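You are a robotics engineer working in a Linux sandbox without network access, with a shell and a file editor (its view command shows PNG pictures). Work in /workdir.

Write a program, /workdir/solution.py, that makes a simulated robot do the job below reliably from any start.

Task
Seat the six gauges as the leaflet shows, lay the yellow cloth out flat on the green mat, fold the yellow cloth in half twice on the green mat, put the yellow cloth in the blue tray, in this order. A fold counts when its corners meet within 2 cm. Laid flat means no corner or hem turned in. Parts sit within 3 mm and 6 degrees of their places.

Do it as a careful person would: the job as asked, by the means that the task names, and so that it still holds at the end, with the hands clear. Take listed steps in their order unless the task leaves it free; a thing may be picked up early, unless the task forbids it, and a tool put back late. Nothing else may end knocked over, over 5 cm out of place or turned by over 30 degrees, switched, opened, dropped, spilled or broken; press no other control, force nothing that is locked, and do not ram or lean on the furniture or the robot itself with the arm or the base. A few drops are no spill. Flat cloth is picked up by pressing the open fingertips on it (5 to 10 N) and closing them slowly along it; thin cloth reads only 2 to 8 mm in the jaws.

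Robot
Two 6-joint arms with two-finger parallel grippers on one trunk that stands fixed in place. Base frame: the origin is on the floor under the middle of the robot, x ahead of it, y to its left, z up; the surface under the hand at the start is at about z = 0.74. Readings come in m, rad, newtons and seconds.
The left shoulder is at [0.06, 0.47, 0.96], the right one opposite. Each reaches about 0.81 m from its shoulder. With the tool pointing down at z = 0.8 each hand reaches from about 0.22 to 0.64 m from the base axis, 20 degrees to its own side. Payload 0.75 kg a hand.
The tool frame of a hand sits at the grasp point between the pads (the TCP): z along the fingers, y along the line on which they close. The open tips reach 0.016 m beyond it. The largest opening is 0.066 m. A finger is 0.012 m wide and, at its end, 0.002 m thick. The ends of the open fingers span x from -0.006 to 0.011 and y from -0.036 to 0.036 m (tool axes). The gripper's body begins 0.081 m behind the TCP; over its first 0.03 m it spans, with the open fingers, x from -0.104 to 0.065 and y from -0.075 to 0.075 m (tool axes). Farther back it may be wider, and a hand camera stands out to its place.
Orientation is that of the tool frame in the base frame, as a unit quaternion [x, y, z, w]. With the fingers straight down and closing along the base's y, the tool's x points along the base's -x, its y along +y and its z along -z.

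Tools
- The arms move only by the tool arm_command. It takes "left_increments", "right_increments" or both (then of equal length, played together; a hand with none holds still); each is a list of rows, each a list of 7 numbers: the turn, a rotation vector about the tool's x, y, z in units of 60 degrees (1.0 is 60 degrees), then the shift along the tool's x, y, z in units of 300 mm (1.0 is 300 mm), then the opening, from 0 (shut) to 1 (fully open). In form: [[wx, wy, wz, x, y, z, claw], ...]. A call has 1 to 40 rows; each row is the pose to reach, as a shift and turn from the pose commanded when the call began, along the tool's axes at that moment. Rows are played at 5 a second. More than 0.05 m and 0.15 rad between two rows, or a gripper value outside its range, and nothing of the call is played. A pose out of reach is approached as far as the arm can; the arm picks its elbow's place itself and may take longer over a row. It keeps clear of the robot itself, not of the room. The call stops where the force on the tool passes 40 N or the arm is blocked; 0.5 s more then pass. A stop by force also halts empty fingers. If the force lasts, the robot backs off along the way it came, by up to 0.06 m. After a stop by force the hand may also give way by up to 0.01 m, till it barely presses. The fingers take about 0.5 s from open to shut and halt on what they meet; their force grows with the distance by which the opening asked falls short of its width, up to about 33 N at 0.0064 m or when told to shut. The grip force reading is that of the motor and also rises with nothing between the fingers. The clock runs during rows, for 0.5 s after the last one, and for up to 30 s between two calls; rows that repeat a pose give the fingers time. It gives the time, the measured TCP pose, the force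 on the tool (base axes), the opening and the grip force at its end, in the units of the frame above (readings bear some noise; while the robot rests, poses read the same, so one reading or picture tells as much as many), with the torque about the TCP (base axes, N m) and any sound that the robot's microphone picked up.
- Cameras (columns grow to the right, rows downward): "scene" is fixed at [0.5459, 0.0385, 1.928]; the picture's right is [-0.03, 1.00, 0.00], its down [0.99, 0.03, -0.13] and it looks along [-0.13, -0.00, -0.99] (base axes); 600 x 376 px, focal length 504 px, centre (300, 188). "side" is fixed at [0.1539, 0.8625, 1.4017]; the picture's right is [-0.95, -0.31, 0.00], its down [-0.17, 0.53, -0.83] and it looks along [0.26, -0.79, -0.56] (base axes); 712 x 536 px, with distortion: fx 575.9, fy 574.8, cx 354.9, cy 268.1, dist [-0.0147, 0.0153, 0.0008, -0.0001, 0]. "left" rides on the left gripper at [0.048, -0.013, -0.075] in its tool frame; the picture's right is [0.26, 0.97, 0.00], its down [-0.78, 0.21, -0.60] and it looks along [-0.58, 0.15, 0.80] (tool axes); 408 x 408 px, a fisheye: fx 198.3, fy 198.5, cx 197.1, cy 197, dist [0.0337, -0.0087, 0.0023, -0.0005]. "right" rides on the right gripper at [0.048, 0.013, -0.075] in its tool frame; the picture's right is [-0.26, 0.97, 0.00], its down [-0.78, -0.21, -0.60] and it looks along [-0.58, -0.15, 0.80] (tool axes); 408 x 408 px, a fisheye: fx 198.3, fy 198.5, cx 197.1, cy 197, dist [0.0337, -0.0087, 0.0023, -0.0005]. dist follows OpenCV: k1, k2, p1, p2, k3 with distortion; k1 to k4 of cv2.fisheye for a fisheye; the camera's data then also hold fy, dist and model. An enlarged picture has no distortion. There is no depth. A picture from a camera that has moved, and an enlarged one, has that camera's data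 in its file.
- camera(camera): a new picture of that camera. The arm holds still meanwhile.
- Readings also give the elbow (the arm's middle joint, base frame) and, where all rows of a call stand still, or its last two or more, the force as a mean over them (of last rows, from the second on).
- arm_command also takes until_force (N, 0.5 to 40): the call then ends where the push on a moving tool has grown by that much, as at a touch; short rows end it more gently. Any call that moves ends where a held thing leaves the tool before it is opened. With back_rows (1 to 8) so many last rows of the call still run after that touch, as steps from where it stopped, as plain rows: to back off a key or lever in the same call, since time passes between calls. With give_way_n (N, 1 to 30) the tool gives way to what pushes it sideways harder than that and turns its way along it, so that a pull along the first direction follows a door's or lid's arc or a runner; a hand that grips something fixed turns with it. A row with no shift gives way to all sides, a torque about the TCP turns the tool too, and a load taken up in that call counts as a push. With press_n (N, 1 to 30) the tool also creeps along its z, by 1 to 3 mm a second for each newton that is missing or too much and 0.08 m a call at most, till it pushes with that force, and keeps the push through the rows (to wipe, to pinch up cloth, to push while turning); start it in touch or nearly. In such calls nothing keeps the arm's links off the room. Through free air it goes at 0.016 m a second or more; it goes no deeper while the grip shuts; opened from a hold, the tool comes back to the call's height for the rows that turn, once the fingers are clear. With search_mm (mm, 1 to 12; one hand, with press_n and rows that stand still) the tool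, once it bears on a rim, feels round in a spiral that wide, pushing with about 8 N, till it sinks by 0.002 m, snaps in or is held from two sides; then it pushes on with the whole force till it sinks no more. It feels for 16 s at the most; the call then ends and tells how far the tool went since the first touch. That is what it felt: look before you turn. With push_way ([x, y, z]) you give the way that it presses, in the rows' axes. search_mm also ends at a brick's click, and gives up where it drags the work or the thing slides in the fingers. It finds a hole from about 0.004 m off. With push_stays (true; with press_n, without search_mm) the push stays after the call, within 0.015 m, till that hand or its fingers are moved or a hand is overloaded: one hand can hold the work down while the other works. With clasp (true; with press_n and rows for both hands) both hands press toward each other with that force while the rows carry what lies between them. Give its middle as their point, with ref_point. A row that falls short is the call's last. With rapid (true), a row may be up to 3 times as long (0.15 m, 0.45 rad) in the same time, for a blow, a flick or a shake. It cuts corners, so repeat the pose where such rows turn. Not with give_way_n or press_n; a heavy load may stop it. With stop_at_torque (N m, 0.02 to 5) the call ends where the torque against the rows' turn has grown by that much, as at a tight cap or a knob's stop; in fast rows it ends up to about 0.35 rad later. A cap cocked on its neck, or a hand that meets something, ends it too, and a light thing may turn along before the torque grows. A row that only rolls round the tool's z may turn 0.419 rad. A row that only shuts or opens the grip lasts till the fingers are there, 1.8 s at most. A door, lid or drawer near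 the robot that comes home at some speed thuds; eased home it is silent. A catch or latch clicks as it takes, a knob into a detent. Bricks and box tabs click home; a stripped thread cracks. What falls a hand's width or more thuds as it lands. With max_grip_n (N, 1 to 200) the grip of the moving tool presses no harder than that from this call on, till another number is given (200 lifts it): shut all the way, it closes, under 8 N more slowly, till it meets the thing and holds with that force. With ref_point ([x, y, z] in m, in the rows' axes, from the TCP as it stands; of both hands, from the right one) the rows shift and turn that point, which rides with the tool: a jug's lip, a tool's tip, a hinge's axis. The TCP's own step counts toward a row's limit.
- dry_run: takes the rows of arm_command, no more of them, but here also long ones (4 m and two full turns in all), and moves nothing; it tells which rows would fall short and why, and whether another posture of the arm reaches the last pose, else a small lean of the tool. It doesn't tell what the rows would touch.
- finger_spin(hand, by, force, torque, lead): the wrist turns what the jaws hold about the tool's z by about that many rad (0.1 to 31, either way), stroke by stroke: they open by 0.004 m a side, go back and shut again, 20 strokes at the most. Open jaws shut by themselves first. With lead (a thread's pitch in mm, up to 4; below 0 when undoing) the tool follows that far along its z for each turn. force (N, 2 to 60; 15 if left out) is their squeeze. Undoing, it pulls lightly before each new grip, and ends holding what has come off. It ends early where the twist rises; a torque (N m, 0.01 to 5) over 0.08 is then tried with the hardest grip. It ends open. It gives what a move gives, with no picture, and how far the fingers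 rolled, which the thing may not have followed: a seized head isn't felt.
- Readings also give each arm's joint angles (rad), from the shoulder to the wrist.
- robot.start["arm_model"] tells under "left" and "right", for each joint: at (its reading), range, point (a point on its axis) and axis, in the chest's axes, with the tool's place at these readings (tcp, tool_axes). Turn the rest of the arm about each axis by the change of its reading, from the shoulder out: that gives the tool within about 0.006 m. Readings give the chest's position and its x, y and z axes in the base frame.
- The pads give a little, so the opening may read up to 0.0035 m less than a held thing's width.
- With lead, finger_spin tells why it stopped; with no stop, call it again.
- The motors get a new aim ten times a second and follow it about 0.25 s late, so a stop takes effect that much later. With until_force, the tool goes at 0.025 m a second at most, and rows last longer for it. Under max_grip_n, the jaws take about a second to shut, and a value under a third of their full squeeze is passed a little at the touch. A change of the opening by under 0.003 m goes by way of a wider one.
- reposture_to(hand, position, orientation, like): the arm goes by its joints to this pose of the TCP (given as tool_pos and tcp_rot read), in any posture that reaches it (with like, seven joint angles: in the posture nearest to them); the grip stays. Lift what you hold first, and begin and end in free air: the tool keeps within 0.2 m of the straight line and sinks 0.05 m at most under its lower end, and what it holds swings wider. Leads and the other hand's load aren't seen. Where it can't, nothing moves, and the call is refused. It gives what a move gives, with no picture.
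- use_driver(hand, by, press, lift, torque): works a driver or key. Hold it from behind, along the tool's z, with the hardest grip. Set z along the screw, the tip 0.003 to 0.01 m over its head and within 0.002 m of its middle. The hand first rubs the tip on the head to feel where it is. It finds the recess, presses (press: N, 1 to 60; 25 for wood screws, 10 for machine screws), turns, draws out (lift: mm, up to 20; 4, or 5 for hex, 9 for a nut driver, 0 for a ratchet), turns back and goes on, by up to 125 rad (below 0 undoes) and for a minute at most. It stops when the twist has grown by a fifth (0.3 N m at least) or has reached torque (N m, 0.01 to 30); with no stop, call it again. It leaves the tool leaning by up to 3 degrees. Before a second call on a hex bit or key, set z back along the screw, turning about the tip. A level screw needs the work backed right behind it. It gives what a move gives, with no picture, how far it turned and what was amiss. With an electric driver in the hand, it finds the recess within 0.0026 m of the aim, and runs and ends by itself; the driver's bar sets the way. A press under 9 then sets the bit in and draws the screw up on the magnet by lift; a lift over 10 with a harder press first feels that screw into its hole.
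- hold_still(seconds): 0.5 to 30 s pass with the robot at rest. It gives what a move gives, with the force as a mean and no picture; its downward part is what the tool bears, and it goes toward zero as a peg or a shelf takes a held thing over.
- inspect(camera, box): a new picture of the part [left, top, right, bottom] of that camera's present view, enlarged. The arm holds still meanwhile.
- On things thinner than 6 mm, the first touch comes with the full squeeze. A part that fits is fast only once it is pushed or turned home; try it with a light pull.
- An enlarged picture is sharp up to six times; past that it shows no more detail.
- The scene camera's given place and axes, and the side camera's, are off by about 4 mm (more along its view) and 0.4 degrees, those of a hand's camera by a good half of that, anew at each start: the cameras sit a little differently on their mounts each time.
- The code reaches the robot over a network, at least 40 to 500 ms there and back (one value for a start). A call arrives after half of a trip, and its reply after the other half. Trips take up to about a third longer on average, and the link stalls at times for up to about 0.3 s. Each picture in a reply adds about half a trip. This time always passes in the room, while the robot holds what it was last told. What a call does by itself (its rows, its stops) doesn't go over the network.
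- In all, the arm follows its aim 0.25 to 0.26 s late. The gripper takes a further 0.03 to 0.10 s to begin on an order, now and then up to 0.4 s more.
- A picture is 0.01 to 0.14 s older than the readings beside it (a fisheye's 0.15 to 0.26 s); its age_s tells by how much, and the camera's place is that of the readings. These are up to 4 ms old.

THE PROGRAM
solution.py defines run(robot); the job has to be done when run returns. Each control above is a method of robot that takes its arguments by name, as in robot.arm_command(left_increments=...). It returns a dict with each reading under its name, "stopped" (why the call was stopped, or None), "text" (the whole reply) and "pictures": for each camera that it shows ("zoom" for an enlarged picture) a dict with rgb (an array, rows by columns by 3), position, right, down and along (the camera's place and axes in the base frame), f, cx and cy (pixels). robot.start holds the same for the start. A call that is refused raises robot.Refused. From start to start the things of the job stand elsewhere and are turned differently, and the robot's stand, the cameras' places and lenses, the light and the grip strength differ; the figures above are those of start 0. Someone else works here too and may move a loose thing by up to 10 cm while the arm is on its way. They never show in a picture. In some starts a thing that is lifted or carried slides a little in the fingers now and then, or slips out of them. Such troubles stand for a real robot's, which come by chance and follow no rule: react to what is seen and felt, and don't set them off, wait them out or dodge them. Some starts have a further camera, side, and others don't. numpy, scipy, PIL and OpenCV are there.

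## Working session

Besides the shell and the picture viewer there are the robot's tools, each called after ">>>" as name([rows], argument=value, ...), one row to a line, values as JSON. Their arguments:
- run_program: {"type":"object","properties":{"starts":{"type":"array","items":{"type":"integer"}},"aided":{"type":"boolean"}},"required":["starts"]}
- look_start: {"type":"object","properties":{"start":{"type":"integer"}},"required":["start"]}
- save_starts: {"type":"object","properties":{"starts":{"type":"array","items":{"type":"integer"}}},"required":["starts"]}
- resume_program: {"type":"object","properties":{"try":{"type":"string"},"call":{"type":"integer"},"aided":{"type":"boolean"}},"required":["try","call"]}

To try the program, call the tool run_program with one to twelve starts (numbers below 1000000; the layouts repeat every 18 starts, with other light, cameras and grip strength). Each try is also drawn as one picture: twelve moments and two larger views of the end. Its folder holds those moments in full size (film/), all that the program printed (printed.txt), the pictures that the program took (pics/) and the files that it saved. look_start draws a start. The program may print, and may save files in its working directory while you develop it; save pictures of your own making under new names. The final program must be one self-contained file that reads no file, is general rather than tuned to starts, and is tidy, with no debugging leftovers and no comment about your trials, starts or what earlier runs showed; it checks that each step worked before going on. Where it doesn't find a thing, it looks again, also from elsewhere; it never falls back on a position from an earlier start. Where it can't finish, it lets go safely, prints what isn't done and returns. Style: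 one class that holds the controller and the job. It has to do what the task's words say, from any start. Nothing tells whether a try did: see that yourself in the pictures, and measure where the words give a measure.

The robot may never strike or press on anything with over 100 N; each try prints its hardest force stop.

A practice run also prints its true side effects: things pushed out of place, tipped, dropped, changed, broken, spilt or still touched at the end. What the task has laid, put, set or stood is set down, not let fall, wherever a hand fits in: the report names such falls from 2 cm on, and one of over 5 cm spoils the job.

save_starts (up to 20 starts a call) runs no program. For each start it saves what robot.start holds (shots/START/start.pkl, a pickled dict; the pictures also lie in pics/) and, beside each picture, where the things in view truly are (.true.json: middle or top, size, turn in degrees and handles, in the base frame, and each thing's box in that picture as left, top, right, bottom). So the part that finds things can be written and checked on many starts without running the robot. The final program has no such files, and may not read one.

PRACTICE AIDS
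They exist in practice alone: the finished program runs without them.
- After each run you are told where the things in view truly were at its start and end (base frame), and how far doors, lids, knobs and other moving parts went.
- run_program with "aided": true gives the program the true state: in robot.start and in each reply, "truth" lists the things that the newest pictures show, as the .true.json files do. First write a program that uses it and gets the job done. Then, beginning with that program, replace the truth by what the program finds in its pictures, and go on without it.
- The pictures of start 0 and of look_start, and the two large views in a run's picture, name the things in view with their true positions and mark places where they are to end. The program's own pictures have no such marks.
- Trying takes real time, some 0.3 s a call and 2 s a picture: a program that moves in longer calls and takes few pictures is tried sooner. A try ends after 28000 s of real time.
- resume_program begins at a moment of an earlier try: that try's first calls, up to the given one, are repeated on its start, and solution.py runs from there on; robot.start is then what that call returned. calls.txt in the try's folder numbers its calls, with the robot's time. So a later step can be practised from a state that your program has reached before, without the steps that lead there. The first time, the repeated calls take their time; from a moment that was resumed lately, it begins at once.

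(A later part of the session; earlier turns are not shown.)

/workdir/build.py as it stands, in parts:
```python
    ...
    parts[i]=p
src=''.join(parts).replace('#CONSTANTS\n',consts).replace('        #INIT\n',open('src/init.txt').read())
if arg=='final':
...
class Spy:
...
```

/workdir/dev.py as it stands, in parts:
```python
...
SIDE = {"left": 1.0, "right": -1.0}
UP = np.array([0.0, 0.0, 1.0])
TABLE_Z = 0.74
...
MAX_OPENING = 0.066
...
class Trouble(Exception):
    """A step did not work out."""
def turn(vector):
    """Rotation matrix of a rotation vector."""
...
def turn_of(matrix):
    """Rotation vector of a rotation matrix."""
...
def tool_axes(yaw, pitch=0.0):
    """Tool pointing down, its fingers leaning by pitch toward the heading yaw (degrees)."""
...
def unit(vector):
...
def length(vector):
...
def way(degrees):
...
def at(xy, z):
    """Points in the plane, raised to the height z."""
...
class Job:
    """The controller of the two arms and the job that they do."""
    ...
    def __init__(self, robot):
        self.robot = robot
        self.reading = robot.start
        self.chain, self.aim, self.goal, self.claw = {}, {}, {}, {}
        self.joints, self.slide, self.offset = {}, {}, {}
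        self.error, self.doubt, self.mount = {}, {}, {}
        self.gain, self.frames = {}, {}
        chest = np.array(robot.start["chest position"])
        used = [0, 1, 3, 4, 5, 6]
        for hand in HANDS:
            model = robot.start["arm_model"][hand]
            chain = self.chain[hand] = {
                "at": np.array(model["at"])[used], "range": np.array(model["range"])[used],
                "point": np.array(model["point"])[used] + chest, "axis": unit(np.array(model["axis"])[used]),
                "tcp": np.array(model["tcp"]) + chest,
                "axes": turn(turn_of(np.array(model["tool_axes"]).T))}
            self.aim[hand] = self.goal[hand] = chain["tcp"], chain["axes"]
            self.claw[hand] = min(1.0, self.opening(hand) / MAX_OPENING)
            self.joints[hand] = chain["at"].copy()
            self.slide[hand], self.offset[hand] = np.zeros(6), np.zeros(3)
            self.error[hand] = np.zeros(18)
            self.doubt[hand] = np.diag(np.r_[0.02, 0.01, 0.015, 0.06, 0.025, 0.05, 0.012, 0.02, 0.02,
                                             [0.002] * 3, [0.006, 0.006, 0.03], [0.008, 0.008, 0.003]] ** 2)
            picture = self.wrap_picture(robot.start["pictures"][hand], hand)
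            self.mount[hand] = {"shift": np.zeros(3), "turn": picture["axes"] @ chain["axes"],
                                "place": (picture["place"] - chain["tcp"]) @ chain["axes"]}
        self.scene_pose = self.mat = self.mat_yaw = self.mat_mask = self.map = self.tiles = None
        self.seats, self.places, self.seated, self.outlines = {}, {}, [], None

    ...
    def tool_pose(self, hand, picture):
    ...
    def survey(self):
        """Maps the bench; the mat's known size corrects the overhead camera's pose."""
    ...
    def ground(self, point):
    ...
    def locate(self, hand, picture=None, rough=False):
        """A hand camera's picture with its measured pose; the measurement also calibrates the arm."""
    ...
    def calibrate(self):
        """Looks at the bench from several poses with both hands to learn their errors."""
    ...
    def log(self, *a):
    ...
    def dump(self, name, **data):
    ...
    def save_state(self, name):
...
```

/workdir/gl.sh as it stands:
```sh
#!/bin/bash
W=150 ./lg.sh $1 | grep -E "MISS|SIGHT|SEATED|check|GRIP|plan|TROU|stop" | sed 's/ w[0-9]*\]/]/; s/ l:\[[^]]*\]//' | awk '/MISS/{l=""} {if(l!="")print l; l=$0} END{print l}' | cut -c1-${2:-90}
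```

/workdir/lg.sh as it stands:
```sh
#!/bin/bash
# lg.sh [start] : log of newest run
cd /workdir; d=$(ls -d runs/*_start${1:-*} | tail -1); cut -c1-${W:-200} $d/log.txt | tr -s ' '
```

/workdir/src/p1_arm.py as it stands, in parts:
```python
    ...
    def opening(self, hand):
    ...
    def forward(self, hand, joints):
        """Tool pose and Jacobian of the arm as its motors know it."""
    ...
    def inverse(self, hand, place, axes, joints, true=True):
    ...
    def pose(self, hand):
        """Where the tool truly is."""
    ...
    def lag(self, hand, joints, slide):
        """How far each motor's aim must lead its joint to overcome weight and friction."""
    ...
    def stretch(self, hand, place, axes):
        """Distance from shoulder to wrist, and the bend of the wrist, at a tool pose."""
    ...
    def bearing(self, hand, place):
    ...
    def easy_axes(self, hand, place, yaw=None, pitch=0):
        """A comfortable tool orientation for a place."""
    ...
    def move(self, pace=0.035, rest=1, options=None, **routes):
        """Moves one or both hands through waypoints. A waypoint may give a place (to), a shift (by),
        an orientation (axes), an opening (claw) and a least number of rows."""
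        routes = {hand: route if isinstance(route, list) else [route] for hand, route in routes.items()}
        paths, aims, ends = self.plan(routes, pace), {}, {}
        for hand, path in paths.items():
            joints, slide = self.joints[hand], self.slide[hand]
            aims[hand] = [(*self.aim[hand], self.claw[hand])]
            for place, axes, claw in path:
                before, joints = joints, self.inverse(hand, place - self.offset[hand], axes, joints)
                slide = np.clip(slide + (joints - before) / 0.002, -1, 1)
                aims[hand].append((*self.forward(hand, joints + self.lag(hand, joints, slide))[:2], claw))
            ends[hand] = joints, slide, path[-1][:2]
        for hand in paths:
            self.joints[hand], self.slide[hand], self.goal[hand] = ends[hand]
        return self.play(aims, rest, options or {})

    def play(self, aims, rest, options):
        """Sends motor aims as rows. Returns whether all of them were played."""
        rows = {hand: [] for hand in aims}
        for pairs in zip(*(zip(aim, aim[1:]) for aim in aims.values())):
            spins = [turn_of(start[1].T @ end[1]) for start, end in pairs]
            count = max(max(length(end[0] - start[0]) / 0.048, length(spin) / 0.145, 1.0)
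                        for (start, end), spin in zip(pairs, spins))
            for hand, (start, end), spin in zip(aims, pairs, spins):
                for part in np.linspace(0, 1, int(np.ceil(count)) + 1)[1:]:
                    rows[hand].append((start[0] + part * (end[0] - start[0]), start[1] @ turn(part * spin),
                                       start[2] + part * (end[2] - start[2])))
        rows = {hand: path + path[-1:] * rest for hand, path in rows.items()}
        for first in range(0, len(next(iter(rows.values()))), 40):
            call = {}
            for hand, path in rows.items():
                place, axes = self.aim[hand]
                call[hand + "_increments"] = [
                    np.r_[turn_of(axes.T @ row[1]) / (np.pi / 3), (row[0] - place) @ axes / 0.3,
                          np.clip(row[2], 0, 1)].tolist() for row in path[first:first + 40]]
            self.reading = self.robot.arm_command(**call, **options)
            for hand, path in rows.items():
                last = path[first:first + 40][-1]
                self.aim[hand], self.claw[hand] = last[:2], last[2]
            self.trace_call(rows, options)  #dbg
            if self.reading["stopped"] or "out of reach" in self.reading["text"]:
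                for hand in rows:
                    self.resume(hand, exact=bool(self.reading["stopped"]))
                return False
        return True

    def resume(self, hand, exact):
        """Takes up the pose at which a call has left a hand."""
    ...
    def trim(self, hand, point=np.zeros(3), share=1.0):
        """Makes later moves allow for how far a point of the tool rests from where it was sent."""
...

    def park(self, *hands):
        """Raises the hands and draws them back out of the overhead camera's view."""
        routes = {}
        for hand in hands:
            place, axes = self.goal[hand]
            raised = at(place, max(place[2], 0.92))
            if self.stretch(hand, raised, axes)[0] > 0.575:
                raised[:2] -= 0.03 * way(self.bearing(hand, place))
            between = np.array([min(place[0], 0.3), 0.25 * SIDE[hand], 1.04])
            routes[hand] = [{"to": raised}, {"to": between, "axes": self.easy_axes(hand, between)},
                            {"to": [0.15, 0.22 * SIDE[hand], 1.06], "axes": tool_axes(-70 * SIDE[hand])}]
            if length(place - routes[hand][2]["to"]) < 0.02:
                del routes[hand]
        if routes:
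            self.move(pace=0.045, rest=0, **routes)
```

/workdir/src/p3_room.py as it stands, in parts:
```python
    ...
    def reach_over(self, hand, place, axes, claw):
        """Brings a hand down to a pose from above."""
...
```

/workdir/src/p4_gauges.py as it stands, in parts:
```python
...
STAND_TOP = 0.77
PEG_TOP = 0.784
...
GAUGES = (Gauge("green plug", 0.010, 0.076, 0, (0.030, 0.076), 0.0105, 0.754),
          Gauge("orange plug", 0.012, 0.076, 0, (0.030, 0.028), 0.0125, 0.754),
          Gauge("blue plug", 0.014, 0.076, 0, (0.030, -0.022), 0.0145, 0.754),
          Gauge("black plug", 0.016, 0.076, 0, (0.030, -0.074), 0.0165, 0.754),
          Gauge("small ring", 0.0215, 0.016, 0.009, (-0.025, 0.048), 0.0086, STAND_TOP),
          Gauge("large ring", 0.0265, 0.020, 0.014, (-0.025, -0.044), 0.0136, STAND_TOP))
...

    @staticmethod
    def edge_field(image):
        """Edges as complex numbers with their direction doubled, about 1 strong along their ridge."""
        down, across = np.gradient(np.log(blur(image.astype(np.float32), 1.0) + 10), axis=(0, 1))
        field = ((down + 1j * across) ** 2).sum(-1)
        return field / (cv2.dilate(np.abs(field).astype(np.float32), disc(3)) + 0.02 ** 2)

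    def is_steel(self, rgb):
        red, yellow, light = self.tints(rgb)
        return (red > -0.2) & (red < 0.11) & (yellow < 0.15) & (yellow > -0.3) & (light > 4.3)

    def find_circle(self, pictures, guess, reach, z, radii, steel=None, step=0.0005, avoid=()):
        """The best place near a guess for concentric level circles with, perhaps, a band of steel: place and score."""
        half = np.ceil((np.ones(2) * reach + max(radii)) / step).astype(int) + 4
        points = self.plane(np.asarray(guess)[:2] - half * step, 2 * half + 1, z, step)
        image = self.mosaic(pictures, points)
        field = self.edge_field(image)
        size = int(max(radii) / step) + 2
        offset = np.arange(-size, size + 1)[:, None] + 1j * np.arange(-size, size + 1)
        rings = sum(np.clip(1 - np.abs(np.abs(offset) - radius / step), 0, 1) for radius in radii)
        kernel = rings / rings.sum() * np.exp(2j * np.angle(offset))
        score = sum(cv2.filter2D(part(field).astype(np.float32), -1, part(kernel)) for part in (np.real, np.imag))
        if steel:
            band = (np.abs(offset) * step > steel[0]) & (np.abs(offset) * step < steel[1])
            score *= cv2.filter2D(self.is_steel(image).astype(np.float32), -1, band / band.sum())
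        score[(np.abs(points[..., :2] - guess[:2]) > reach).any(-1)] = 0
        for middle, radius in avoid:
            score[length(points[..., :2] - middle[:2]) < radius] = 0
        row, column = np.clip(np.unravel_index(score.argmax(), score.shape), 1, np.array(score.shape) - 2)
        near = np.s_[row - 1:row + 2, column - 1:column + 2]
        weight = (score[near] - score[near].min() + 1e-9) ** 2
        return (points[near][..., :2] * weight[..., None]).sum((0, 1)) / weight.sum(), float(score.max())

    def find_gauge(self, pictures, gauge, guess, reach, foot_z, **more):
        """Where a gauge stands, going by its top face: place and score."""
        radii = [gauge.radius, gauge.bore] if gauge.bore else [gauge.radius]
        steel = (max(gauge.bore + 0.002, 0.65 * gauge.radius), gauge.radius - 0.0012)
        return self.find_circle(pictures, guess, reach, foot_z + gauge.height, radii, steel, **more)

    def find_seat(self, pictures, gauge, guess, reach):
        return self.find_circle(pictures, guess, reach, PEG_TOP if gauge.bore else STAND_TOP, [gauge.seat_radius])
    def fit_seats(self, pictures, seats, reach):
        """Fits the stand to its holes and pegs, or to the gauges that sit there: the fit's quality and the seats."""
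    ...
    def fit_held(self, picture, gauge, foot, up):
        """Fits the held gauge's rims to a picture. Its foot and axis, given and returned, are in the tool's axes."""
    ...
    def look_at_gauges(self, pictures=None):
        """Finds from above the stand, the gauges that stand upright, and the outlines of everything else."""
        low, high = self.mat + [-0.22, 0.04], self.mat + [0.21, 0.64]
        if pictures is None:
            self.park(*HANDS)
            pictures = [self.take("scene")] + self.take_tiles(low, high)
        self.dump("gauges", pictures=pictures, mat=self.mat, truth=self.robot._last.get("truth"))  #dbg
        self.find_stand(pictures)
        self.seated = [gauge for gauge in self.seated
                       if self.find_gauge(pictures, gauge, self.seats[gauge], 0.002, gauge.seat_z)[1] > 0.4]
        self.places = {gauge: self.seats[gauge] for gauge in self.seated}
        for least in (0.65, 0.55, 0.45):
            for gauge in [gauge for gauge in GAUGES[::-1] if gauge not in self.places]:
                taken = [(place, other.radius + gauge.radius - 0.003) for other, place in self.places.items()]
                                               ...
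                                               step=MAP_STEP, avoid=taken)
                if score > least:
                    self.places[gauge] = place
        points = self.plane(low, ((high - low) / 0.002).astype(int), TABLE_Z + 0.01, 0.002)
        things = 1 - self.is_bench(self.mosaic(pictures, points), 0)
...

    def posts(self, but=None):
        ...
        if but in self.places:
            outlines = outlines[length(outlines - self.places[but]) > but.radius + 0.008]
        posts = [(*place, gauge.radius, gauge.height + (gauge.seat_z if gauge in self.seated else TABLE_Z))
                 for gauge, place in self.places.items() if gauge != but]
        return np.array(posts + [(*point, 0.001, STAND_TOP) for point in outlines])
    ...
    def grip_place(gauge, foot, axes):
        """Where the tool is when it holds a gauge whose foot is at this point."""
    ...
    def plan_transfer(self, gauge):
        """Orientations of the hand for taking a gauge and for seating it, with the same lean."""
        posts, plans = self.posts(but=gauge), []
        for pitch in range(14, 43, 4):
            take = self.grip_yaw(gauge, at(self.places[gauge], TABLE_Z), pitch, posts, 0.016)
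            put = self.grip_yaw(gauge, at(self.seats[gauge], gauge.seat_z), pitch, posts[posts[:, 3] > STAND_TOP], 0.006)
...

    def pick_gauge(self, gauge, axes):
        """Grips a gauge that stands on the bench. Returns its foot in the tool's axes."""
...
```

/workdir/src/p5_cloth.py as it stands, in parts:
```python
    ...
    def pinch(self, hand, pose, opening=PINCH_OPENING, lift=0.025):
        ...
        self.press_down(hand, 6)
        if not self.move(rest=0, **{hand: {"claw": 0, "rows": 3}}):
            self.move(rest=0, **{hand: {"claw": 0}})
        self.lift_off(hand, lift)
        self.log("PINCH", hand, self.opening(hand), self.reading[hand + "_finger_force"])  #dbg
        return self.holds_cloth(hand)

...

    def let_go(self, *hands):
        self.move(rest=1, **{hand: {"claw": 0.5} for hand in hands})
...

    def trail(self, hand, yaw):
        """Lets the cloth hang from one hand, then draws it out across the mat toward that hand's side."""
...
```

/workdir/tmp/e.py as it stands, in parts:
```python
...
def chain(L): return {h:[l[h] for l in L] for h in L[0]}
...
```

```bash
cd /workdir && ./gl.sh
```

```text
[c0 t26] plan green plug 8.598 18 -20.58 -8.399
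[c4 t33] GRIP green plug 0.0188 [24.8 0.2 76.3] [-0.0933 -0.2838 -0.3948]
[c6 t36] SIGHT [-1.3 -0.2 19.7] [1.0481 0.8607]
[c8 t40] MISS [-0.3542 -1.4398 -0.2479]
[c10 t43] MISS [ 0.5 0.1 -2.2]
[c12 t46] SIGHT [-0.4 -0.6 -5. ] [-5.8 1.6]
[c13 t49] SEATED green plug 1 [ 0.0431 -0.8629 -0.3431]
[c16 t52] check green plug [-0.3169 0.0868] 0.6797
[c16 t52] plan orange plug 10.8 26 -66.52 -12.73
[c20 t60] GRIP orange plug 0.0228 [33.3 0.6 72.3] [-0.6551 -0.3878 0.11 ]
[c22 t64] SIGHT [-1.8 -0.3 19. ] [1.2072 0.9065]
[c24 t68] MISS [-1.144 -0.2271 0.7464]
[c26 t71] SIGHT [-0.4 -0.2 -4.3] [-5.5 1.5]
[c27 t74] SEATED orange plug 0 [ 0.239 -1.4896 1.2922]
[c30 t77] check orange plug [ 1.1596 -0.8648] 0.7216
[c30 t77] plan blue plug 12.26 26 -28.47 -7.162
[c34 t85] GRIP blue plug 0.0272 [35.1 -0.4 72.1] [ 0.0178 -0.2767 -0.1885]
[c36 t88] SIGHT [-1.1 4. 24.1] [1.292 0.6466]
[c38 t91] MISS [ 0.5 -0.9 -2.5]
[c40 t94] SIGHT [ 0.1975 -0.9037 -0.6767] [-5.5 1.2]
[c42 t98] MISS [ 0.6 -1.7 -3.5]
[c44 t101] MISS [ 0.7185 0.3098 -0.9136]
[c46 t104] SIGHT [-1.2 -0.6 -2.5] [-6.4 1.4]
[c48 t108] MISS [ 2.2 0.2 -1.9]
[c50 t111] SIGHT [-0.8 -0.3 -3.1] [-7.1 1.2]
[c51 t114] SEATED blue plug 3 [-0.4413 -0.7902 1.2227]
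[c54 t118] check blue plug [0.5031 0.4279] 0.7338
[c54 t118] plan black plug 16.4 38 -57.46 -1.621
[c60 t130] GRIP black plug 0.0312 [48.4 1.7 65.3] [-0.1626 -0.33 -0.2083]
[c62 t133] SIGHT [ 0.7 0.2 21.4] [ 0.5541 -0.4723]
[c64 t136] MISS [-2. -0.9 -0.6]
[c66 t139] SIGHT [-1.7 -0.6 -2.8] [-5.3 0.4]
[c68 t143] MISS [ 0.2191 0.9563 -0.5068]
[c70 t146] SIGHT [-1.4 -0.6 -3. ] [-5.4 0.7]
[c71 t149] SEATED black plug 1 [ 0.9 -1.5 1.6]
[c74 t152] check black plug [ 0.3839 -0.7133] 0.6601
[c74 t152] plan small ring 4.2 14 -0.3713 -12.1
[c78 t161] GRIP small ring 0.0426 [ 6. 1.2 22. ] [-0.0763 -0.3846 -0.4755]
[c80 t164] SIGHT [-0. 2.9 24. ] [-1.201 -0.5975]
[c82 t167] MISS [ 1.3187 -0.5045 0.0181]
[c84 t171] SIGHT [ 0.2 0.3 -4.9] [ 6. -0.7]
[c85 t174] SEATED small ring 0 [ 0.9932 -0.0443 0.3686]
[c88 t177] check small ring [0.0626 0.3124] 0.6665
[c88 t177] plan large ring 4.2 14 -25.15 -20.9
[c92 t185] GRIP large ring 0.0524 [ 5.1 1. 18.2] [ 0.4145 -0.0782 -0.0894]
[c94 t188] SIGHT [-1.6 1.5 17.5] [-0.4735 -0.044 ]
[c96 t191] MISS [ 0.9252 -0.4528 0.103 ]
[c98 t194] SIGHT [-0.2 0.5 -6.3] [ 5.8 -2.1]
[c99 t197] SEATED large ring 0 [ 0.3772 -0.4258 1.3353]
[c102 t200] check large ring [ 0.1662 -0.4187] 0.6522
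```

```bash
cd /workdir && grep -h -o "stopped in.*" runs/*/log.txt | sed 's/row [0-9]*/row N/' | sort | uniq -c | cut -c1-260; grep -h -o "out of reach.*" runs/*/log.txt | head -2 | cut -c1-300; python3 - <<'E'
p='src/p1_arm.py'; s=open(p).read()
s=s.replace('''        """Sends motor aims as rows. Returns whether all of them were played."""''','''        """Sends motor aims as rows; it is trouble if they are stopped or end far from the goal."""''')
s=s.replace('''                for hand in rows:
                    self.resume(hand, exact=bool(self.reading["stopped"]))
                return False
        return True
''','''                short = max(length(self.pose(hand)[0] - self.goal[hand][0]) for hand in rows)
                for hand in rows:
                    self.resume(hand, exact=bool(self.reading["stopped"]))
                if self.reading["stopped"] or short > 0.025:
                    raise Trouble(self.reading["stopped"] or "a pose is out of reach")
                return
''')
s=s.replace("        return self.play(aims, rest, options or {})","        self.play(aims, rest, options or {})")
a=s.index('    def park')
s=s[:a]+'''    def regain_posture(self, hand, place, axes):
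        """Goes by the joints to a pose in free air, in the arm's usual posture."""
        joints = self.chain[hand]["at"]
        for part in np.linspace(0, 1, 9)[1:]:
            start, start_axes = self.chain[hand]["tcp"], self.chain[hand]["axes"]
            joints = self.inverse(hand, start + part * (place - start), start_axes @ turn(part * turn_of(start_axes.T @ axes)), joints)
        aim = self.forward(hand, joints + self.lag(hand, joints, 0))[:2]
        self.reading = self.robot.reposture_to(hand=hand, position=aim[0].tolist(), like=np.insert(joints, 2, 0).tolist(),
                                               orientation=Rotation.from_matrix(aim[1]).as_quat().tolist())
        self.aim[hand], self.goal[hand], self.joints[hand], self.offset[hand] = aim, (place, axes), joints, np.zeros(3)

    def park(self, *hands):
        """Raises the hands and draws them back out of the overhead camera's view."""
        routes = {}
        for hand in hands:
            place, axes = self.goal[hand]
            raised = at(place, max(place[2], 0.92))
            if self.stretch(hand, raised, axes)[0] > 0.575:
                raised[:2] -= 0.03 * way(self.bearing(hand, place))
            between = np.array([min(place[0], 0.3), 0.25 * SIDE[hand], 1.04])
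            routes[hand] = [{"to": raised}, {"to": between, "axes": self.easy_axes(hand, between)},
                            {"to": np.array([0.15, 0.22 * SIDE[hand], 1.06]), "axes": tool_axes(-70 * SIDE[hand])}]
            if length(place - routes[hand][2]["to"]) < 0.02:
                del routes[hand]
        try:
            if routes:
                self.move(pace=0.045, rest=0, **routes)
        except Trouble:
            for hand, (_, between, parked) in routes.items():
                self.regain_posture(hand, between["to"], between["axes"])
                self.move(pace=0.045, rest=0, **{hand: parked})

'''
open(p,'w').write(s)
p='src/p5_cloth.py'; s=open(p).read()
s=s.replace('''        if not self.move(rest=0, **{hand: {"claw": 0, "rows": 3}}):
            self.move(rest=0, **{hand: {"claw": 0}})
''','''        try:
            self.move(rest=0, **{hand: {"claw": 0, "rows": 3}})
        except Trouble:
            self.move(rest=0, **{hand: {"claw": 0}})
''')
a=s.index('    def let_go'); b=s.index('    def trail'); lg=s[a:b]; s=s[:a]+s[b:]
open(p,'w').write(s)
open('src/p3_room.py','a').write(lg)

p='src/p4_gauges.py'; s=open(p).read()
a=s.index('    def pick_gauge')
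s=s[:a]+'''    @staticmethod
    def claw_for(gauge, play):
        return min(1.0, (2 * gauge.radius + play) / MAX_OPENING)

    def lower_to(self, grip):
        """Lowers the open left hand to a place, again if it comes to rest beside it."""
        for _ in range(3):
            self.trim("left")
            self.move(pace=0.012, left=[{"to": grip + UP * 0.035}, {"to": grip}])
            miss = self.pose("left")[0] - grip
            if length(miss[:2]) < 0.0025 and abs(miss[2]) < 0.003:
                return

    def pick_gauge(self, gauge, axes):
        """Grips a gauge that stands upright. Returns its foot and its axis in the tool's axes."""
        foot = self.places[gauge].copy()
        self.reach_over("left", self.grip_place(gauge, foot, axes) + UP * 0.045, axes, self.claw_for(gauge, 0.016))
        picture = self.locate("left")
        place, score = self.find_gauge([picture], gauge, foot[:2], 0.01, foot[2])
        self.log("hover", gauge.name, (place - foot[:2]) * 1e3, score); self.dump("hover", picture=picture, gauge=gauge.name, foot=foot)  #dbg
        if score < 0.42:
            raise Trouble(f"the {gauge.name} gauge is no longer where it stood")
        foot[:2] = place
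        self.lower_to(self.grip_place(gauge, foot, axes))
        place, axes = self.pose("left")
        self.move(rest=0, left={"claw": 0, "rows": 2})
        self.log("GRIP", gauge.name, self.opening("left"), (foot - place) @ axes * 1e3)  #dbg
        if abs(self.opening("left") - 2 * gauge.radius + 0.001) > 0.0025:
            raise Trouble(f"the fingers missed the {gauge.name} gauge")
        return (foot - place) @ axes * [1, 0, 1], UP @ axes

    def sight(self, gauge):
        """Looks at the held gauge and at the stand. Returns where the gauge's foot is."""
        picture = self.locate("left")
        self.dump("sight", picture=picture, gauge=gauge.name, foot=self.held[0], up=self.held[1], seats=self.seats)  #dbg
        *held, score = self.fit_held(picture, gauge, *self.held)
        if score < 0.25:
            raise Trouble(f"the {gauge.name} gauge has shifted in the fingers")
        self.held = held
        quality, seats = self.fit_seats([picture], self.seats, 0.004)
        if quality < 0.09:
            raise Trouble("the gauge stand is no longer where it stood")
        self.seats = seats
        place, axes = self.tool_pose("left", picture)
        self.log("SIGHT", (place + axes @ held[0] - at(self.seats[gauge], PEG_TOP if gauge.bore else STAND_TOP)) * 1e3, np.degrees((axes @ held[1])[:2]), score, quality)  #dbg
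        return place + axes @ held[0]

    def foot_to(self, point, axes, lean=np.zeros(3)):
        """A waypoint near these tool axes that stands the held gauge on a point, upright but for a lean."""
        foot, up = self.held
        axes = turn(lean) @ turn(np.cross(axes @ up, UP)) @ axes
        return {"to": point - axes @ foot, "axes": axes}

    def enter_seat(self, gauge, axes):
        """Lands the tilted gauge just beyond its seat and draws it back, so that its low edge catches and centres it."""
        rim = PEG_TOP if gauge.bore else STAND_TOP
        ahead = unit(at(axes[:, 2], 0))
        across = np.cross(UP, ahead)
        lean = across * np.radians(6 if gauge.bore else -6)
        for _ in range(10):
            land = at(self.seats[gauge], rim) + 0.003 * ahead
            self.move(pace=0.007, left=[self.foot_to(land + shift, axes, lean) for shift in
                                        (0.005 * ahead + 0.006 * across + 0.02 * UP, 0.018 * UP, 0.006 * UP)])
            miss = self.sight(gauge) - at(self.seats[gauge], rim + 0.006) - 0.003 * ahead
            self.log("MISS", miss @ np.array([ahead, across, UP]).T * 1e3)  #dbg
            if abs(miss @ across + 0.0003) < 0.0011 and abs(miss @ ahead) < 0.0025:
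                self.move(pace=0.003, left=[{"by": -UP * (0.01 + miss[2])}, {"by": -ahead * (0.0055 + miss @ ahead) - 0.003 * UP}])
                if self.sight(gauge)[2] < rim - 0.002:
                    return
            else:
                self.trim("left", self.held[0], 0.8)
        raise Trouble(f"the {gauge.name} gauge does not enter its seat")

    def release(self, gauge):
        self.held = None
        self.move(rest=0, left={"claw": self.claw_for(gauge, 0.008), "rows": 2})
        self.move(pace=0.015, left={"by": UP * 0.05})

    def carry(self, point, axes):
        """Carries the held gauge over the others until its foot is at a point."""
        place, now_axes = self.goal["left"]
        rise = max(0.0, 0.845 - (place + now_axes @ self.held[0])[2])
        self.move(pace=0.03, left=[{"by": UP * rise}, self.foot_to(at(point, 0.845), axes), self.foot_to(point, axes)])

    def set_down(self, gauge, foot, axes):
        self.carry(foot + UP * 0.025, axes)
        self.trim("left", self.held[0])
        self.move(pace=0.006, left=self.foot_to(foot - UP * 0.001, axes))
        self.release(gauge)

    def seat_gauge(self, gauge):
        """Takes one gauge to its seat; if that fails while it is held, it goes back to where it stood."""
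        take, put = self.plan_transfer(gauge)
        self.held = self.pick_gauge(gauge, take)
        try:
            self.carry(at(self.seats[gauge], (PEG_TOP if gauge.bore else STAND_TOP) + 0.025), put)
            self.sight(gauge)
            self.trim("left", self.held[0])
            self.enter_seat(gauge, put)
        except Trouble:
            if self.opening("left") > gauge.radius:
                self.set_down(gauge, self.places[gauge], take)
            raise
        seat = at(self.seats[gauge], gauge.seat_z)
        self.move(pace=0.004, left=[self.foot_to(seat + UP * depth, put) for depth in (0.009, -0.002)])
        self.release(gauge)
        picture = self.locate("left")
        place, score = self.find_gauge([picture], gauge, seat[:2], 0.004, gauge.seat_z)
        self.log("check", gauge.name, (place - seat[:2]) * 1e3, score); self.dump("after", picture=picture, gauge=gauge.name, seats=self.seats)  #dbg
        if score < 0.45 or length(place - seat[:2]) > 0.003:
            raise Trouble(f"the {gauge.name} gauge does not sit in its place")
        self.seated.append(gauge)
        self.places[gauge] = seat

    def seat_gauges(self):
        """Seats the plugs and then the rings, as the leaflet shows, and checks them from above."""
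        self.look_at_gauges(self.tiles)
        self.park("right")
        for _ in range(8):
            try:
                for gauge in GAUGES:
                    if gauge not in self.seated:
                        self.save_state(f"g{self.robot._n}")  #dbg
                        self.seat_gauge(gauge)
            except Trouble as trouble:
                print("Trying again:", trouble)
                self.log("TROUBLE", trouble)  #dbg
                self.held = None
                self.move(rest=0, left={"claw": max(self.claw["left"], min(1.0, (self.opening("left") + 0.008) / MAX_OPENING))})
            self.look_at_gauges()
            if len(self.seated) == len(GAUGES):
                return
        raise Trouble("not all gauges could be seated")

'''
s=s.replace("self.places = {gauge: self.seats[gauge] for gauge in self.seated}","self.places = {gauge: at(self.seats[gauge], gauge.seat_z) for gauge in self.seated}")
s=s.replace("                    self.places[gauge] = place\n        points","                    self.places[gauge] = at(place, self.ground(place))\n        points")
s=s.replace("length(outlines - self.places[but])","length(outlines - self.places[but][:2])")
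s=s.replace('''[(*place, gauge.radius, gauge.height + (gauge.seat_z if gauge in self.seated else TABLE_Z))
                 for gauge, place in self.places.items() if gauge != but]''','''[(x, y, gauge.radius, z + gauge.height) for gauge, (x, y, z) in self.places.items() if gauge != but]''')
s=s.replace("at(self.places[gauge], TABLE_Z), pitch","self.places[gauge], pitch")
s=s.replace('''        posts, plans = self.posts(but=gauge), []
''','''        if gauge not in self.places:
            raise Trouble(f"the {gauge.name} gauge is not in view")
        posts, plans = self.posts(but=gauge), []
''')
open(p,'w').write(s)
s=open('src/init.txt').read().replace("self.seated, self.outlines = {}, {}, [], None","self.seated = {}, {}, []\n        self.outlines = self.held = None"); open('src/init.txt','w').write(s)
E
cat > exp/e11.py <<'E'
def run(robot):
    j=Job(Spy(robot)); j.log('go'); j.survey(); j.calibrate()
    try: j.seat_gauges(); j.log('DONE')
    except Trouble as e: j.log('TROUBLE end',e)
    j.save_state('end')
E
./go.sh e11
```

```text
      2 stopped in row N (left hand): it sank and bears again, or is held from two sides; the commanded pose is now the measured one
      3 stopped in row N (left hand): the force on the tool passed its limit at 40 N (the readings are from after the stop) (hand on the other arm); the commanded pose is now the measured one
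      3 stopped in row N (left hand): the force on the tool passed its limit at 40 N (the readings are from after the stop); the commanded pose is now the measured one
      1 stopped in row N (left hand): the force on the tool passed its limit at 41 N (the readings are from after the stop) (hand on the other arm); the commanded pose is now the measured one
      3 stopped in row N (left hand): the held thing left the tool; the commanded pose is now the measured one
      1 stopped in row N (right hand): the force on the tool passed its limit at 40 N (the readings are from after the stop); the commanded pose is now the measured one
      1 stopped in row N (right hand): the held thing left the tool; the commanded pose is now the measured one
out of reach, approached as far as the arm can: row 2 (row 2: the arm can't take that pose from this posture; short by 0.006 m and 0.0 rad)
out of reach, approached as far as the arm can: row 3 (row 3: the arm can't take that pose from this posture; short by 0.012 m and 0.017 rad)
```

>>> run_program(starts=[21,23,24,27,30,35,38,44], aided=true)

```text
start 21: the program ran to its end; ended at 112 s after 96 calls; force stops 0; side effects: none; picture: runs/025_start21/film.png
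truly, at the start (base frame, m): green plug gauge middle [0.359, 0.158, 0.778], turned 139.0 degrees; orange plug gauge middle [0.404, 0.238, 0.778], turned 56.0 degrees; blue plug gauge middle [0.359, 0.373, 0.778], turned 77.0 degrees; black plug gauge middle [0.493, 0.293, 0.778], turned -75.0 degrees; small ring gauge middle [0.341, 0.296, 0.748], turned 77.0 degrees; large ring gauge middle [0.483, 0.192, 0.75], turned -93.0 degrees; yellow cloth middle [0.414, -0.431, 0.757], its own corners [[0.323, -0.428, 0.741], [0.39, -0.515, 0.742], [0.428, -0.516, 0.77], [0.453, -0.299, 0.742]], 28% lying open; green mat top [0.511, -0.08, 0.743], turned 90.0 degrees; cloth tray top [0.636, -0.415, 0.744], turned -90.0 degrees; blue tray middle [0.636, -0.415, 0.755], turned -90.0 degrees
truly, at the end (base frame, m): green plug gauge middle [0.588, 0.337, 0.78], turned 79.0 degrees; orange plug gauge middle [0.404, 0.238, 0.778], turned 56.0 degrees; blue plug gauge middle [0.359, 0.373, 0.778], turned 77.0 degrees; black plug gauge middle [0.493, 0.293, 0.778], turned -75.0 degrees; small ring gauge middle [0.341, 0.296, 0.748], turned 77.0 degrees; large ring gauge middle [0.483, 0.192, 0.75], turned -93.0 degrees; yellow cloth middle [0.414, -0.431, 0.757], its own corners [[0.323, -0.428, 0.741], [0.39, -0.515, 0.742], [0.428, -0.516, 0.77], [0.453, -0.299, 0.742]], 28% lying open; green mat top [0.511, -0.08, 0.743], turned 90.0 degrees; cloth tray top [0.636, -0.415, 0.744], turned -90.0 degrees
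Trying again: the green plug gauge does not sit in its place
Trying again: the green plug gauge is not in view
Trying again: the green plug gauge is not in view
Trying again: the green plug gauge is not in view
Trying again: the green plug gauge is not in view
Trying again: the green plug gauge is not in view
Trying again: the green plug gauge is not in view
Trying again: the green plug gauge is not in view

start 23: the program ran to its end; ended at 247 s after 133 calls; force stops 0; side effects: none; picture: runs/025_start23/film.png
truly, at the start (base frame, m): green plug gauge middle [0.396, 0.424, 0.778], turned -175.0 degrees; orange plug gauge middle [0.29, 0.345, 0.778], turned 66.0 degrees; blue plug gauge middle [0.466, 0.57, 0.778], turned 43.0 degrees; black plug gauge middle [0.312, 0.459, 0.778], turned 74.0 degrees; small ring gauge middle [0.324, 0.541, 0.748], turned 170.0 degrees; large ring gauge middle [0.391, 0.348, 0.75], turned -123.0 degrees; yellow cloth middle [0.32, -0.278, 0.762], its own corners [[0.28, -0.208, 0.763], [0.29, -0.348, 0.742], [0.268, -0.312, 0.785], [0.363, -0.171, 0.741]], 21% lying open; green mat top [0.461, 0.07, 0.743], turned 90.0 degrees; cloth tray top [0.586, -0.265, 0.744], turned -90.0 degrees; gauge stand middle [0.536, 0.405, 0.762], turned -90.0 degrees; blue tray middle [0.586, -0.265, 0.755], turned -90.0 degrees
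truly, at the end (base frame, m): green plug gauge middle [0.566, 0.481, 0.792], turned -166.0 degrees; orange plug gauge middle [0.566, 0.433, 0.792], turned -171.0 degrees; blue plug gauge middle [0.566, 0.383, 0.792], turned 19.0 degrees; black plug gauge middle [0.566, 0.331, 0.792], turned -178.0 degrees; small ring gauge middle [0.511, 0.453, 0.778], turned -117.0 degrees; large ring gauge middle [0.511, 0.361, 0.78], turned -77.0 degrees; yellow cloth middle [0.32, -0.278, 0.762], its own corners [[0.28, -0.208, 0.763], [0.29, -0.348, 0.742], [0.268, -0.312, 0.785], [0.363, -0.171, 0.741]], 21% lying open; green mat top [0.461, 0.07, 0.743], turned 90.0 degrees; cloth tray top [0.586, -0.265, 0.744], turned -90.0 degrees

start 24: the program ran to its end; ended at 254 s after 147 calls; force stops 0; side effects: none; picture: runs/025_start24/film.png
truly, at the start (base frame, m): green plug gauge middle [0.294, 0.396, 0.778], turned 69.0 degrees; orange plug gauge middle [0.315, 0.206, 0.778], turned -22.0 degrees; blue plug gauge middle [0.388, 0.423, 0.778], turned 13.0 degrees; black plug gauge middle [0.303, 0.263, 0.778], turned -62.0 degrees; small ring gauge middle [0.421, 0.352, 0.748], turned 102.0 degrees; large ring gauge middle [0.43, 0.277, 0.75], turned -69.0 degrees; yellow cloth middle [0.384, -0.365, 0.762], its own corners [[0.311, -0.377, 0.755], [0.346, -0.46, 0.742], [0.34, -0.42, 0.781], [0.427, -0.267, 0.741]], 21% lying open; green mat top [0.461, -0.03, 0.743], turned 90.0 degrees; cloth tray top [0.586, -0.365, 0.744], turned -90.0 degrees; gauge stand middle [0.536, 0.305, 0.762], turned -90.0 degrees
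truly, at the end (base frame, m): green plug gauge middle [0.564, 0.382, 0.792], turned -44.0 degrees; orange plug gauge middle [0.564, 0.334, 0.792], turned 9.0 degrees; blue plug gauge middle [0.565, 0.284, 0.792], turned 1.0 degrees; black plug gauge middle [0.566, 0.232, 0.792], turned -68.0 degrees; small ring gauge middle [0.421, 0.35, 0.748], turned 101.0 degrees; large ring gauge middle [0.43, 0.277, 0.75], turned -69.0 degrees; yellow cloth middle [0.384, -0.365, 0.762], its own corners [[0.311, -0.377, 0.755], [0.346, -0.46, 0.742], [0.34, -0.42, 0.781], [0.427, -0.267, 0.741]], 21% lying open; green mat top [0.461, -0.03, 0.743], turned 90.0 degrees; cloth tray top [0.586, -0.365, 0.744], turned -90.0 degrees
Trying again: the gauge stand is no longer where it stood
Trying again: the green plug gauge is not in view
Trying again: the green plug gauge is not in view
Trying again: the green plug gauge is not in view
Trying again: the green plug gauge is not in view
Trying again: the green plug gauge is not in view
Trying again: the green plug gauge is not in view
Trying again: the green plug gauge is not in view

start 27: the program ran to its end; ended at 409 s after 247 calls; force stops 0; side effects: none; picture: runs/025_start27/film.png
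truly, at the start (base frame, m): green plug gauge middle [0.307, 0.277, 0.778], turned 156.0 degrees; orange plug gauge middle [0.371, 0.408, 0.778], turned 45.0 degrees; blue plug gauge middle [0.406, 0.279, 0.778], turned -116.0 degrees; black plug gauge middle [0.29, 0.517, 0.778], turned -46.0 degrees; small ring gauge middle [0.443, 0.486, 0.748], turned 22.0 degrees; large ring gauge middle [0.301, 0.215, 0.75], turned 109.0 degrees; yellow cloth middle [0.4, -0.42, 0.763], its own corners [[0.307, -0.442, 0.751], [0.355, -0.51, 0.742], [0.355, -0.478, 0.781], [0.47, -0.29, 0.743]], 25% lying open; green mat top [0.461, -0.03, 0.743], turned 90.0 degrees; cloth tray top [0.586, -0.365, 0.744], turned -90.0 degrees; gauge stand middle [0.536, 0.305, 0.762], turned -90.0 degrees
truly, at the end (base frame, m): green plug gauge middle [0.56, 0.383, 0.792], turned -176.0 degrees; orange plug gauge middle [0.561, 0.335, 0.792], turned 43.0 degrees; blue plug gauge middle [0.562, 0.285, 0.792], turned -105.0 degrees; black plug gauge middle [0.564, 0.233, 0.792], turned 138.0 degrees; small ring gauge middle [0.353, 0.431, 0.748], turned 21.0 degrees; large ring gauge middle [0.301, 0.215, 0.75], turned 109.0 degrees; yellow cloth middle [0.4, -0.42, 0.763], its own corners [[0.307, -0.442, 0.751], [0.355, -0.51, 0.742], [0.355, -0.478, 0.781], [0.47, -0.29, 0.743]], 25% lying open; green mat top [0.461, -0.03, 0.743], turned 90.0 degrees; cloth tray top [0.586, -0.365, 0.744], turned -90.0 degrees
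Trying again: the gauge stand is no longer where it stood
Trying again: the gauge stand is no longer where it stood
Trying again: the small ring gauge is no longer where it stood
Trying again: the gauge stand is no longer where it stood
Trying again: the gauge stand is no longer where it stood
Trying again: the gauge stand is no longer where it stood
Trying again: the gauge stand is no longer where it stood
Trying again: the gauge stand is no longer where it stood

start 30: the program ran to its end; ended at 199 s after 135 calls; force stops 0; side effects: none; picture: runs/025_start30/film.png
truly, at the start (base frame, m): green plug gauge middle [0.332, 0.485, 0.778], turned -101.0 degrees; orange plug gauge middle [0.366, 0.378, 0.778], turned 106.0 degrees; blue plug gauge middle [0.48, 0.399, 0.778], turned 97.0 degrees; black plug gauge middle [0.334, 0.264, 0.778], turned -15.0 degrees; small ring gauge middle [0.461, 0.469, 0.748], turned -41.0 degrees; large ring gauge middle [0.438, 0.297, 0.75], turned 126.0 degrees; yellow cloth middle [0.408, -0.368, 0.761], its own corners [[0.333, -0.391, 0.744], [0.402, -0.44, 0.742], [0.384, -0.418, 0.787], [0.423, -0.282, 0.745]], 19% lying open; green mat top [0.511, 0.02, 0.743], turned 90.0 degrees; cloth tray top [0.636, -0.315, 0.744], turned -90.0 degrees; gauge stand middle [0.586, 0.355, 0.762], turned -90.0 degrees
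truly, at the end (base frame, m): green plug gauge middle [0.616, 0.431, 0.792], turned -10.0 degrees; orange plug gauge middle [0.616, 0.383, 0.792], turned 113.0 degrees; blue plug gauge middle [0.616, 0.333, 0.792], turned 93.0 degrees; black plug gauge middle [0.615, 0.281, 0.792], turned 15.0 degrees; small ring gauge middle [0.561, 0.403, 0.778], turned -15.0 degrees; large ring gauge middle [0.56, 0.311, 0.78], turned 153.0 degrees; yellow cloth middle [0.408, -0.368, 0.761], its own corners [[0.333, -0.391, 0.744], [0.402, -0.44, 0.742], [0.384, -0.418, 0.787], [0.423, -0.282, 0.745]], 19% lying open; green mat top [0.511, 0.02, 0.743], turned 90.0 degrees; cloth tray top [0.636, -0.315, 0.744], turned -90.0 degrees

start 35: the program ran to its end; ended at 415 s after 263 calls; force stops 0; side effects: none; picture: runs/025_start35/film.png
truly, at the start (base frame, m): green plug gauge middle [0.506, 0.319, 0.778], turned -67.0 degrees; orange plug gauge middle [0.402, 0.352, 0.778], turned -3.0 degrees; blue plug gauge middle [0.618, 0.44, 0.778], turned -175.0 degrees; black plug gauge middle [0.472, 0.488, 0.778], turned 120.0 degrees; small ring gauge middle [0.433, 0.279, 0.748], turned -109.0 degrees; large ring gauge middle [0.522, 0.233, 0.75], turned -77.0 degrees; yellow cloth middle [0.497, -0.386, 0.764], its own corners [[0.4, -0.36, 0.753], [0.467, -0.468, 0.742], [0.448, -0.445, 0.771], [0.538, -0.296, 0.744]], 19% lying open; green mat top [0.561, -0.03, 0.743], turned 90.0 degrees; cloth tray top [0.686, -0.365, 0.744], turned -90.0 degrees; thrust washer middle [0.469, 0.722, 0.744], turned -91.0 degrees; ball bearing middle [0.466, 0.622, 0.746], turned -91.0 degrees; narrow spacer middle [0.561, 0.722, 0.755], turned -88.0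 degrees; encoder disc middle [0.563, 0.626, 0.746], turned -86.0 degrees; upright spindle middle [0.591, 0.87, 0.828], turned -90.0 degrees; blue tray middle [0.686, -0.365, 0.755], turned -90.0 degrees; spindle housing middle [0.658, 0.619, 0.773], turned -97.0 degrees
truly, at the end (base frame, m): green plug gauge middle [0.641, 0.388, 0.792], turned -51.0 degrees; orange plug gauge middle [0.646, 0.34, 0.792], turned 39.0 degrees; blue plug gauge middle [0.652, 0.29, 0.792], turned -173.0 degrees; black plug gauge middle [0.657, 0.239, 0.792], turned 154.0 degrees; small ring gauge middle [0.506, 0.347, 0.748], turned -106.0 degrees; large ring gauge middle [0.522, 0.233, 0.75], turned -77.0 degrees; yellow cloth middle [0.497, -0.386, 0.764], its own corners [[0.4, -0.36, 0.753], [0.467, -0.468, 0.742], [0.448, -0.445, 0.771], [0.538, -0.296, 0.744]], 19% lying open; green mat top [0.561, -0.03, 0.743], turned 90.0 degrees; cloth tray top [0.686, -0.365, 0.744], turned -90.0 degrees
Trying again: the gauge stand is no longer where it stood
Trying again: the small ring gauge is no longer where it stood
Trying again: the gauge stand is no longer where it stood
Trying again: the gauge stand is no longer where it stood
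Trying again: the gauge stand is no longer where it stood
Trying again: the gauge stand is no longer where it stood
Trying again: the gauge stand is no longer where it stood
Trying again: the gauge stand is no longer where it stood

start 38: the program ran to its end; ended at 354 s after 218 calls; force stops 0; side effects: none; picture: runs/025_start38/film.png
truly, at the start (base frame, m): green plug gauge middle [0.304, 0.08, 0.778], turned -22.0 degrees; orange plug gauge middle [0.355, 0.314, 0.778], turned -51.0 degrees; blue plug gauge middle [0.424, 0.256, 0.778], turned -6.0 degrees; black plug gauge middle [0.32, 0.217, 0.778], turned -40.0 degrees; small ring gauge middle [0.415, 0.347, 0.748], turned -18.0 degrees; large ring gauge middle [0.379, 0.111, 0.75], turned 79.0 degrees; yellow cloth middle [0.389, -0.525, 0.76], its own corners [[0.323, -0.467, 0.767], [0.364, -0.608, 0.742], [0.347, -0.574, 0.783], [0.394, -0.398, 0.741]], 23% lying open; green mat top [0.461, -0.13, 0.743], turned 90.0 degrees; cloth tray top [0.586, -0.465, 0.744], turned -90.0 degrees; gauge stand middle [0.536, 0.205, 0.762], turned -90.0 degrees; blue tray middle [0.586, -0.465, 0.755], turned -90.0 degrees
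truly, at the end (base frame, m): green plug gauge middle [0.566, 0.281, 0.792], turned 14.0 degrees; orange plug gauge middle [0.566, 0.233, 0.792], turned -49.0 degrees; blue plug gauge middle [0.566, 0.183, 0.792], turned -15.0 degrees; black plug gauge middle [0.566, 0.131, 0.792], turned -20.0 degrees; small ring gauge middle [0.459, 0.381, 0.748], turned -18.0 degrees; large ring gauge middle [0.379, 0.111, 0.75], turned 79.0 degrees; yellow cloth middle [0.389, -0.525, 0.76], its own corners [[0.323, -0.467, 0.767], [0.364, -0.608, 0.742], [0.347, -0.574, 0.783], [0.394, -0.398, 0.741]], 23% lying open; green mat top [0.461, -0.13, 0.743], turned 90.0 degrees; cloth tray top [0.586, -0.465, 0.744], turned -90.0 degrees
Trying again: the gauge stand is no longer where it stood
Trying again: the gauge stand is no longer where it stood
Trying again: the gauge stand is no longer where it stood
Trying again: the small ring gauge is no longer where it stood
Trying again: the gauge stand is no longer where it stood
Trying again: the gauge stand is no longer where it stood
Trying again: the gauge stand is no longer where it stood
Trying again: the gauge stand is no longer where it stood

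start 44: the program ran to its end; ended at 383 s after 258 calls; force stops 0; side effects: none; picture: runs/025_start44/film.png
truly, at the start (base frame, m): green plug gauge middle [0.49, 0.268, 0.778], turned -117.0 degrees; orange plug gauge middle [0.486, 0.221, 0.778], turned 19.0 degrees; blue plug gauge middle [0.332, 0.305, 0.778], turned -124.0 degrees; black plug gauge middle [0.34, 0.245, 0.778], turned -2.0 degrees; small ring gauge middle [0.446, 0.375, 0.748], turned 133.0 degrees; large ring gauge middle [0.476, 0.478, 0.75], turned 43.0 degrees; yellow cloth middle [0.382, -0.397, 0.761], its own corners [[0.317, -0.393, 0.763], [0.343, -0.469, 0.742], [0.319, -0.442, 0.769], [0.428, -0.301, 0.741]], 20% lying open; green mat top [0.511, -0.03, 0.743], turned 90.0 degrees; cloth tray top [0.636, -0.365, 0.744], turned -90.0 degrees; gauge stand middle [0.586, 0.305, 0.762], turned -90.0 degrees
truly, at the end (base frame, m): green plug gauge middle [0.603, 0.385, 0.792], turned -98.0 degrees; orange plug gauge middle [0.606, 0.337, 0.792], turned 38.0 degrees; blue plug gauge middle [0.608, 0.287, 0.792], turned -109.0 degrees; black plug gauge middle [0.611, 0.236, 0.792], turned 66.0 degrees; small ring gauge middle [0.404, 0.421, 0.748], turned 130.0 degrees; large ring gauge middle [0.476, 0.478, 0.75], turned 43.0 degrees; yellow cloth middle [0.382, -0.397, 0.761], its own corners [[0.317, -0.393, 0.763], [0.343, -0.469, 0.742], [0.319, -0.442, 0.769], [0.428, -0.301, 0.741]], 20% lying open; green mat top [0.511, -0.03, 0.743], turned 90.0 degrees; cloth tray top [0.636, -0.365, 0.744], turned -90.0 degrees
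Trying again: the gauge stand is no longer where it stood
Trying again: the gauge stand is no longer where it stood
Trying again: the gauge stand is no longer where it stood
Trying again: the gauge stand is no longer where it stood
Trying again: the small ring gauge is no longer where it stood
Trying again: the gauge stand is no longer where it stood
Trying again: the gauge stand is no longer where it stood
Trying again: the gauge stand is no longer where it stood
```

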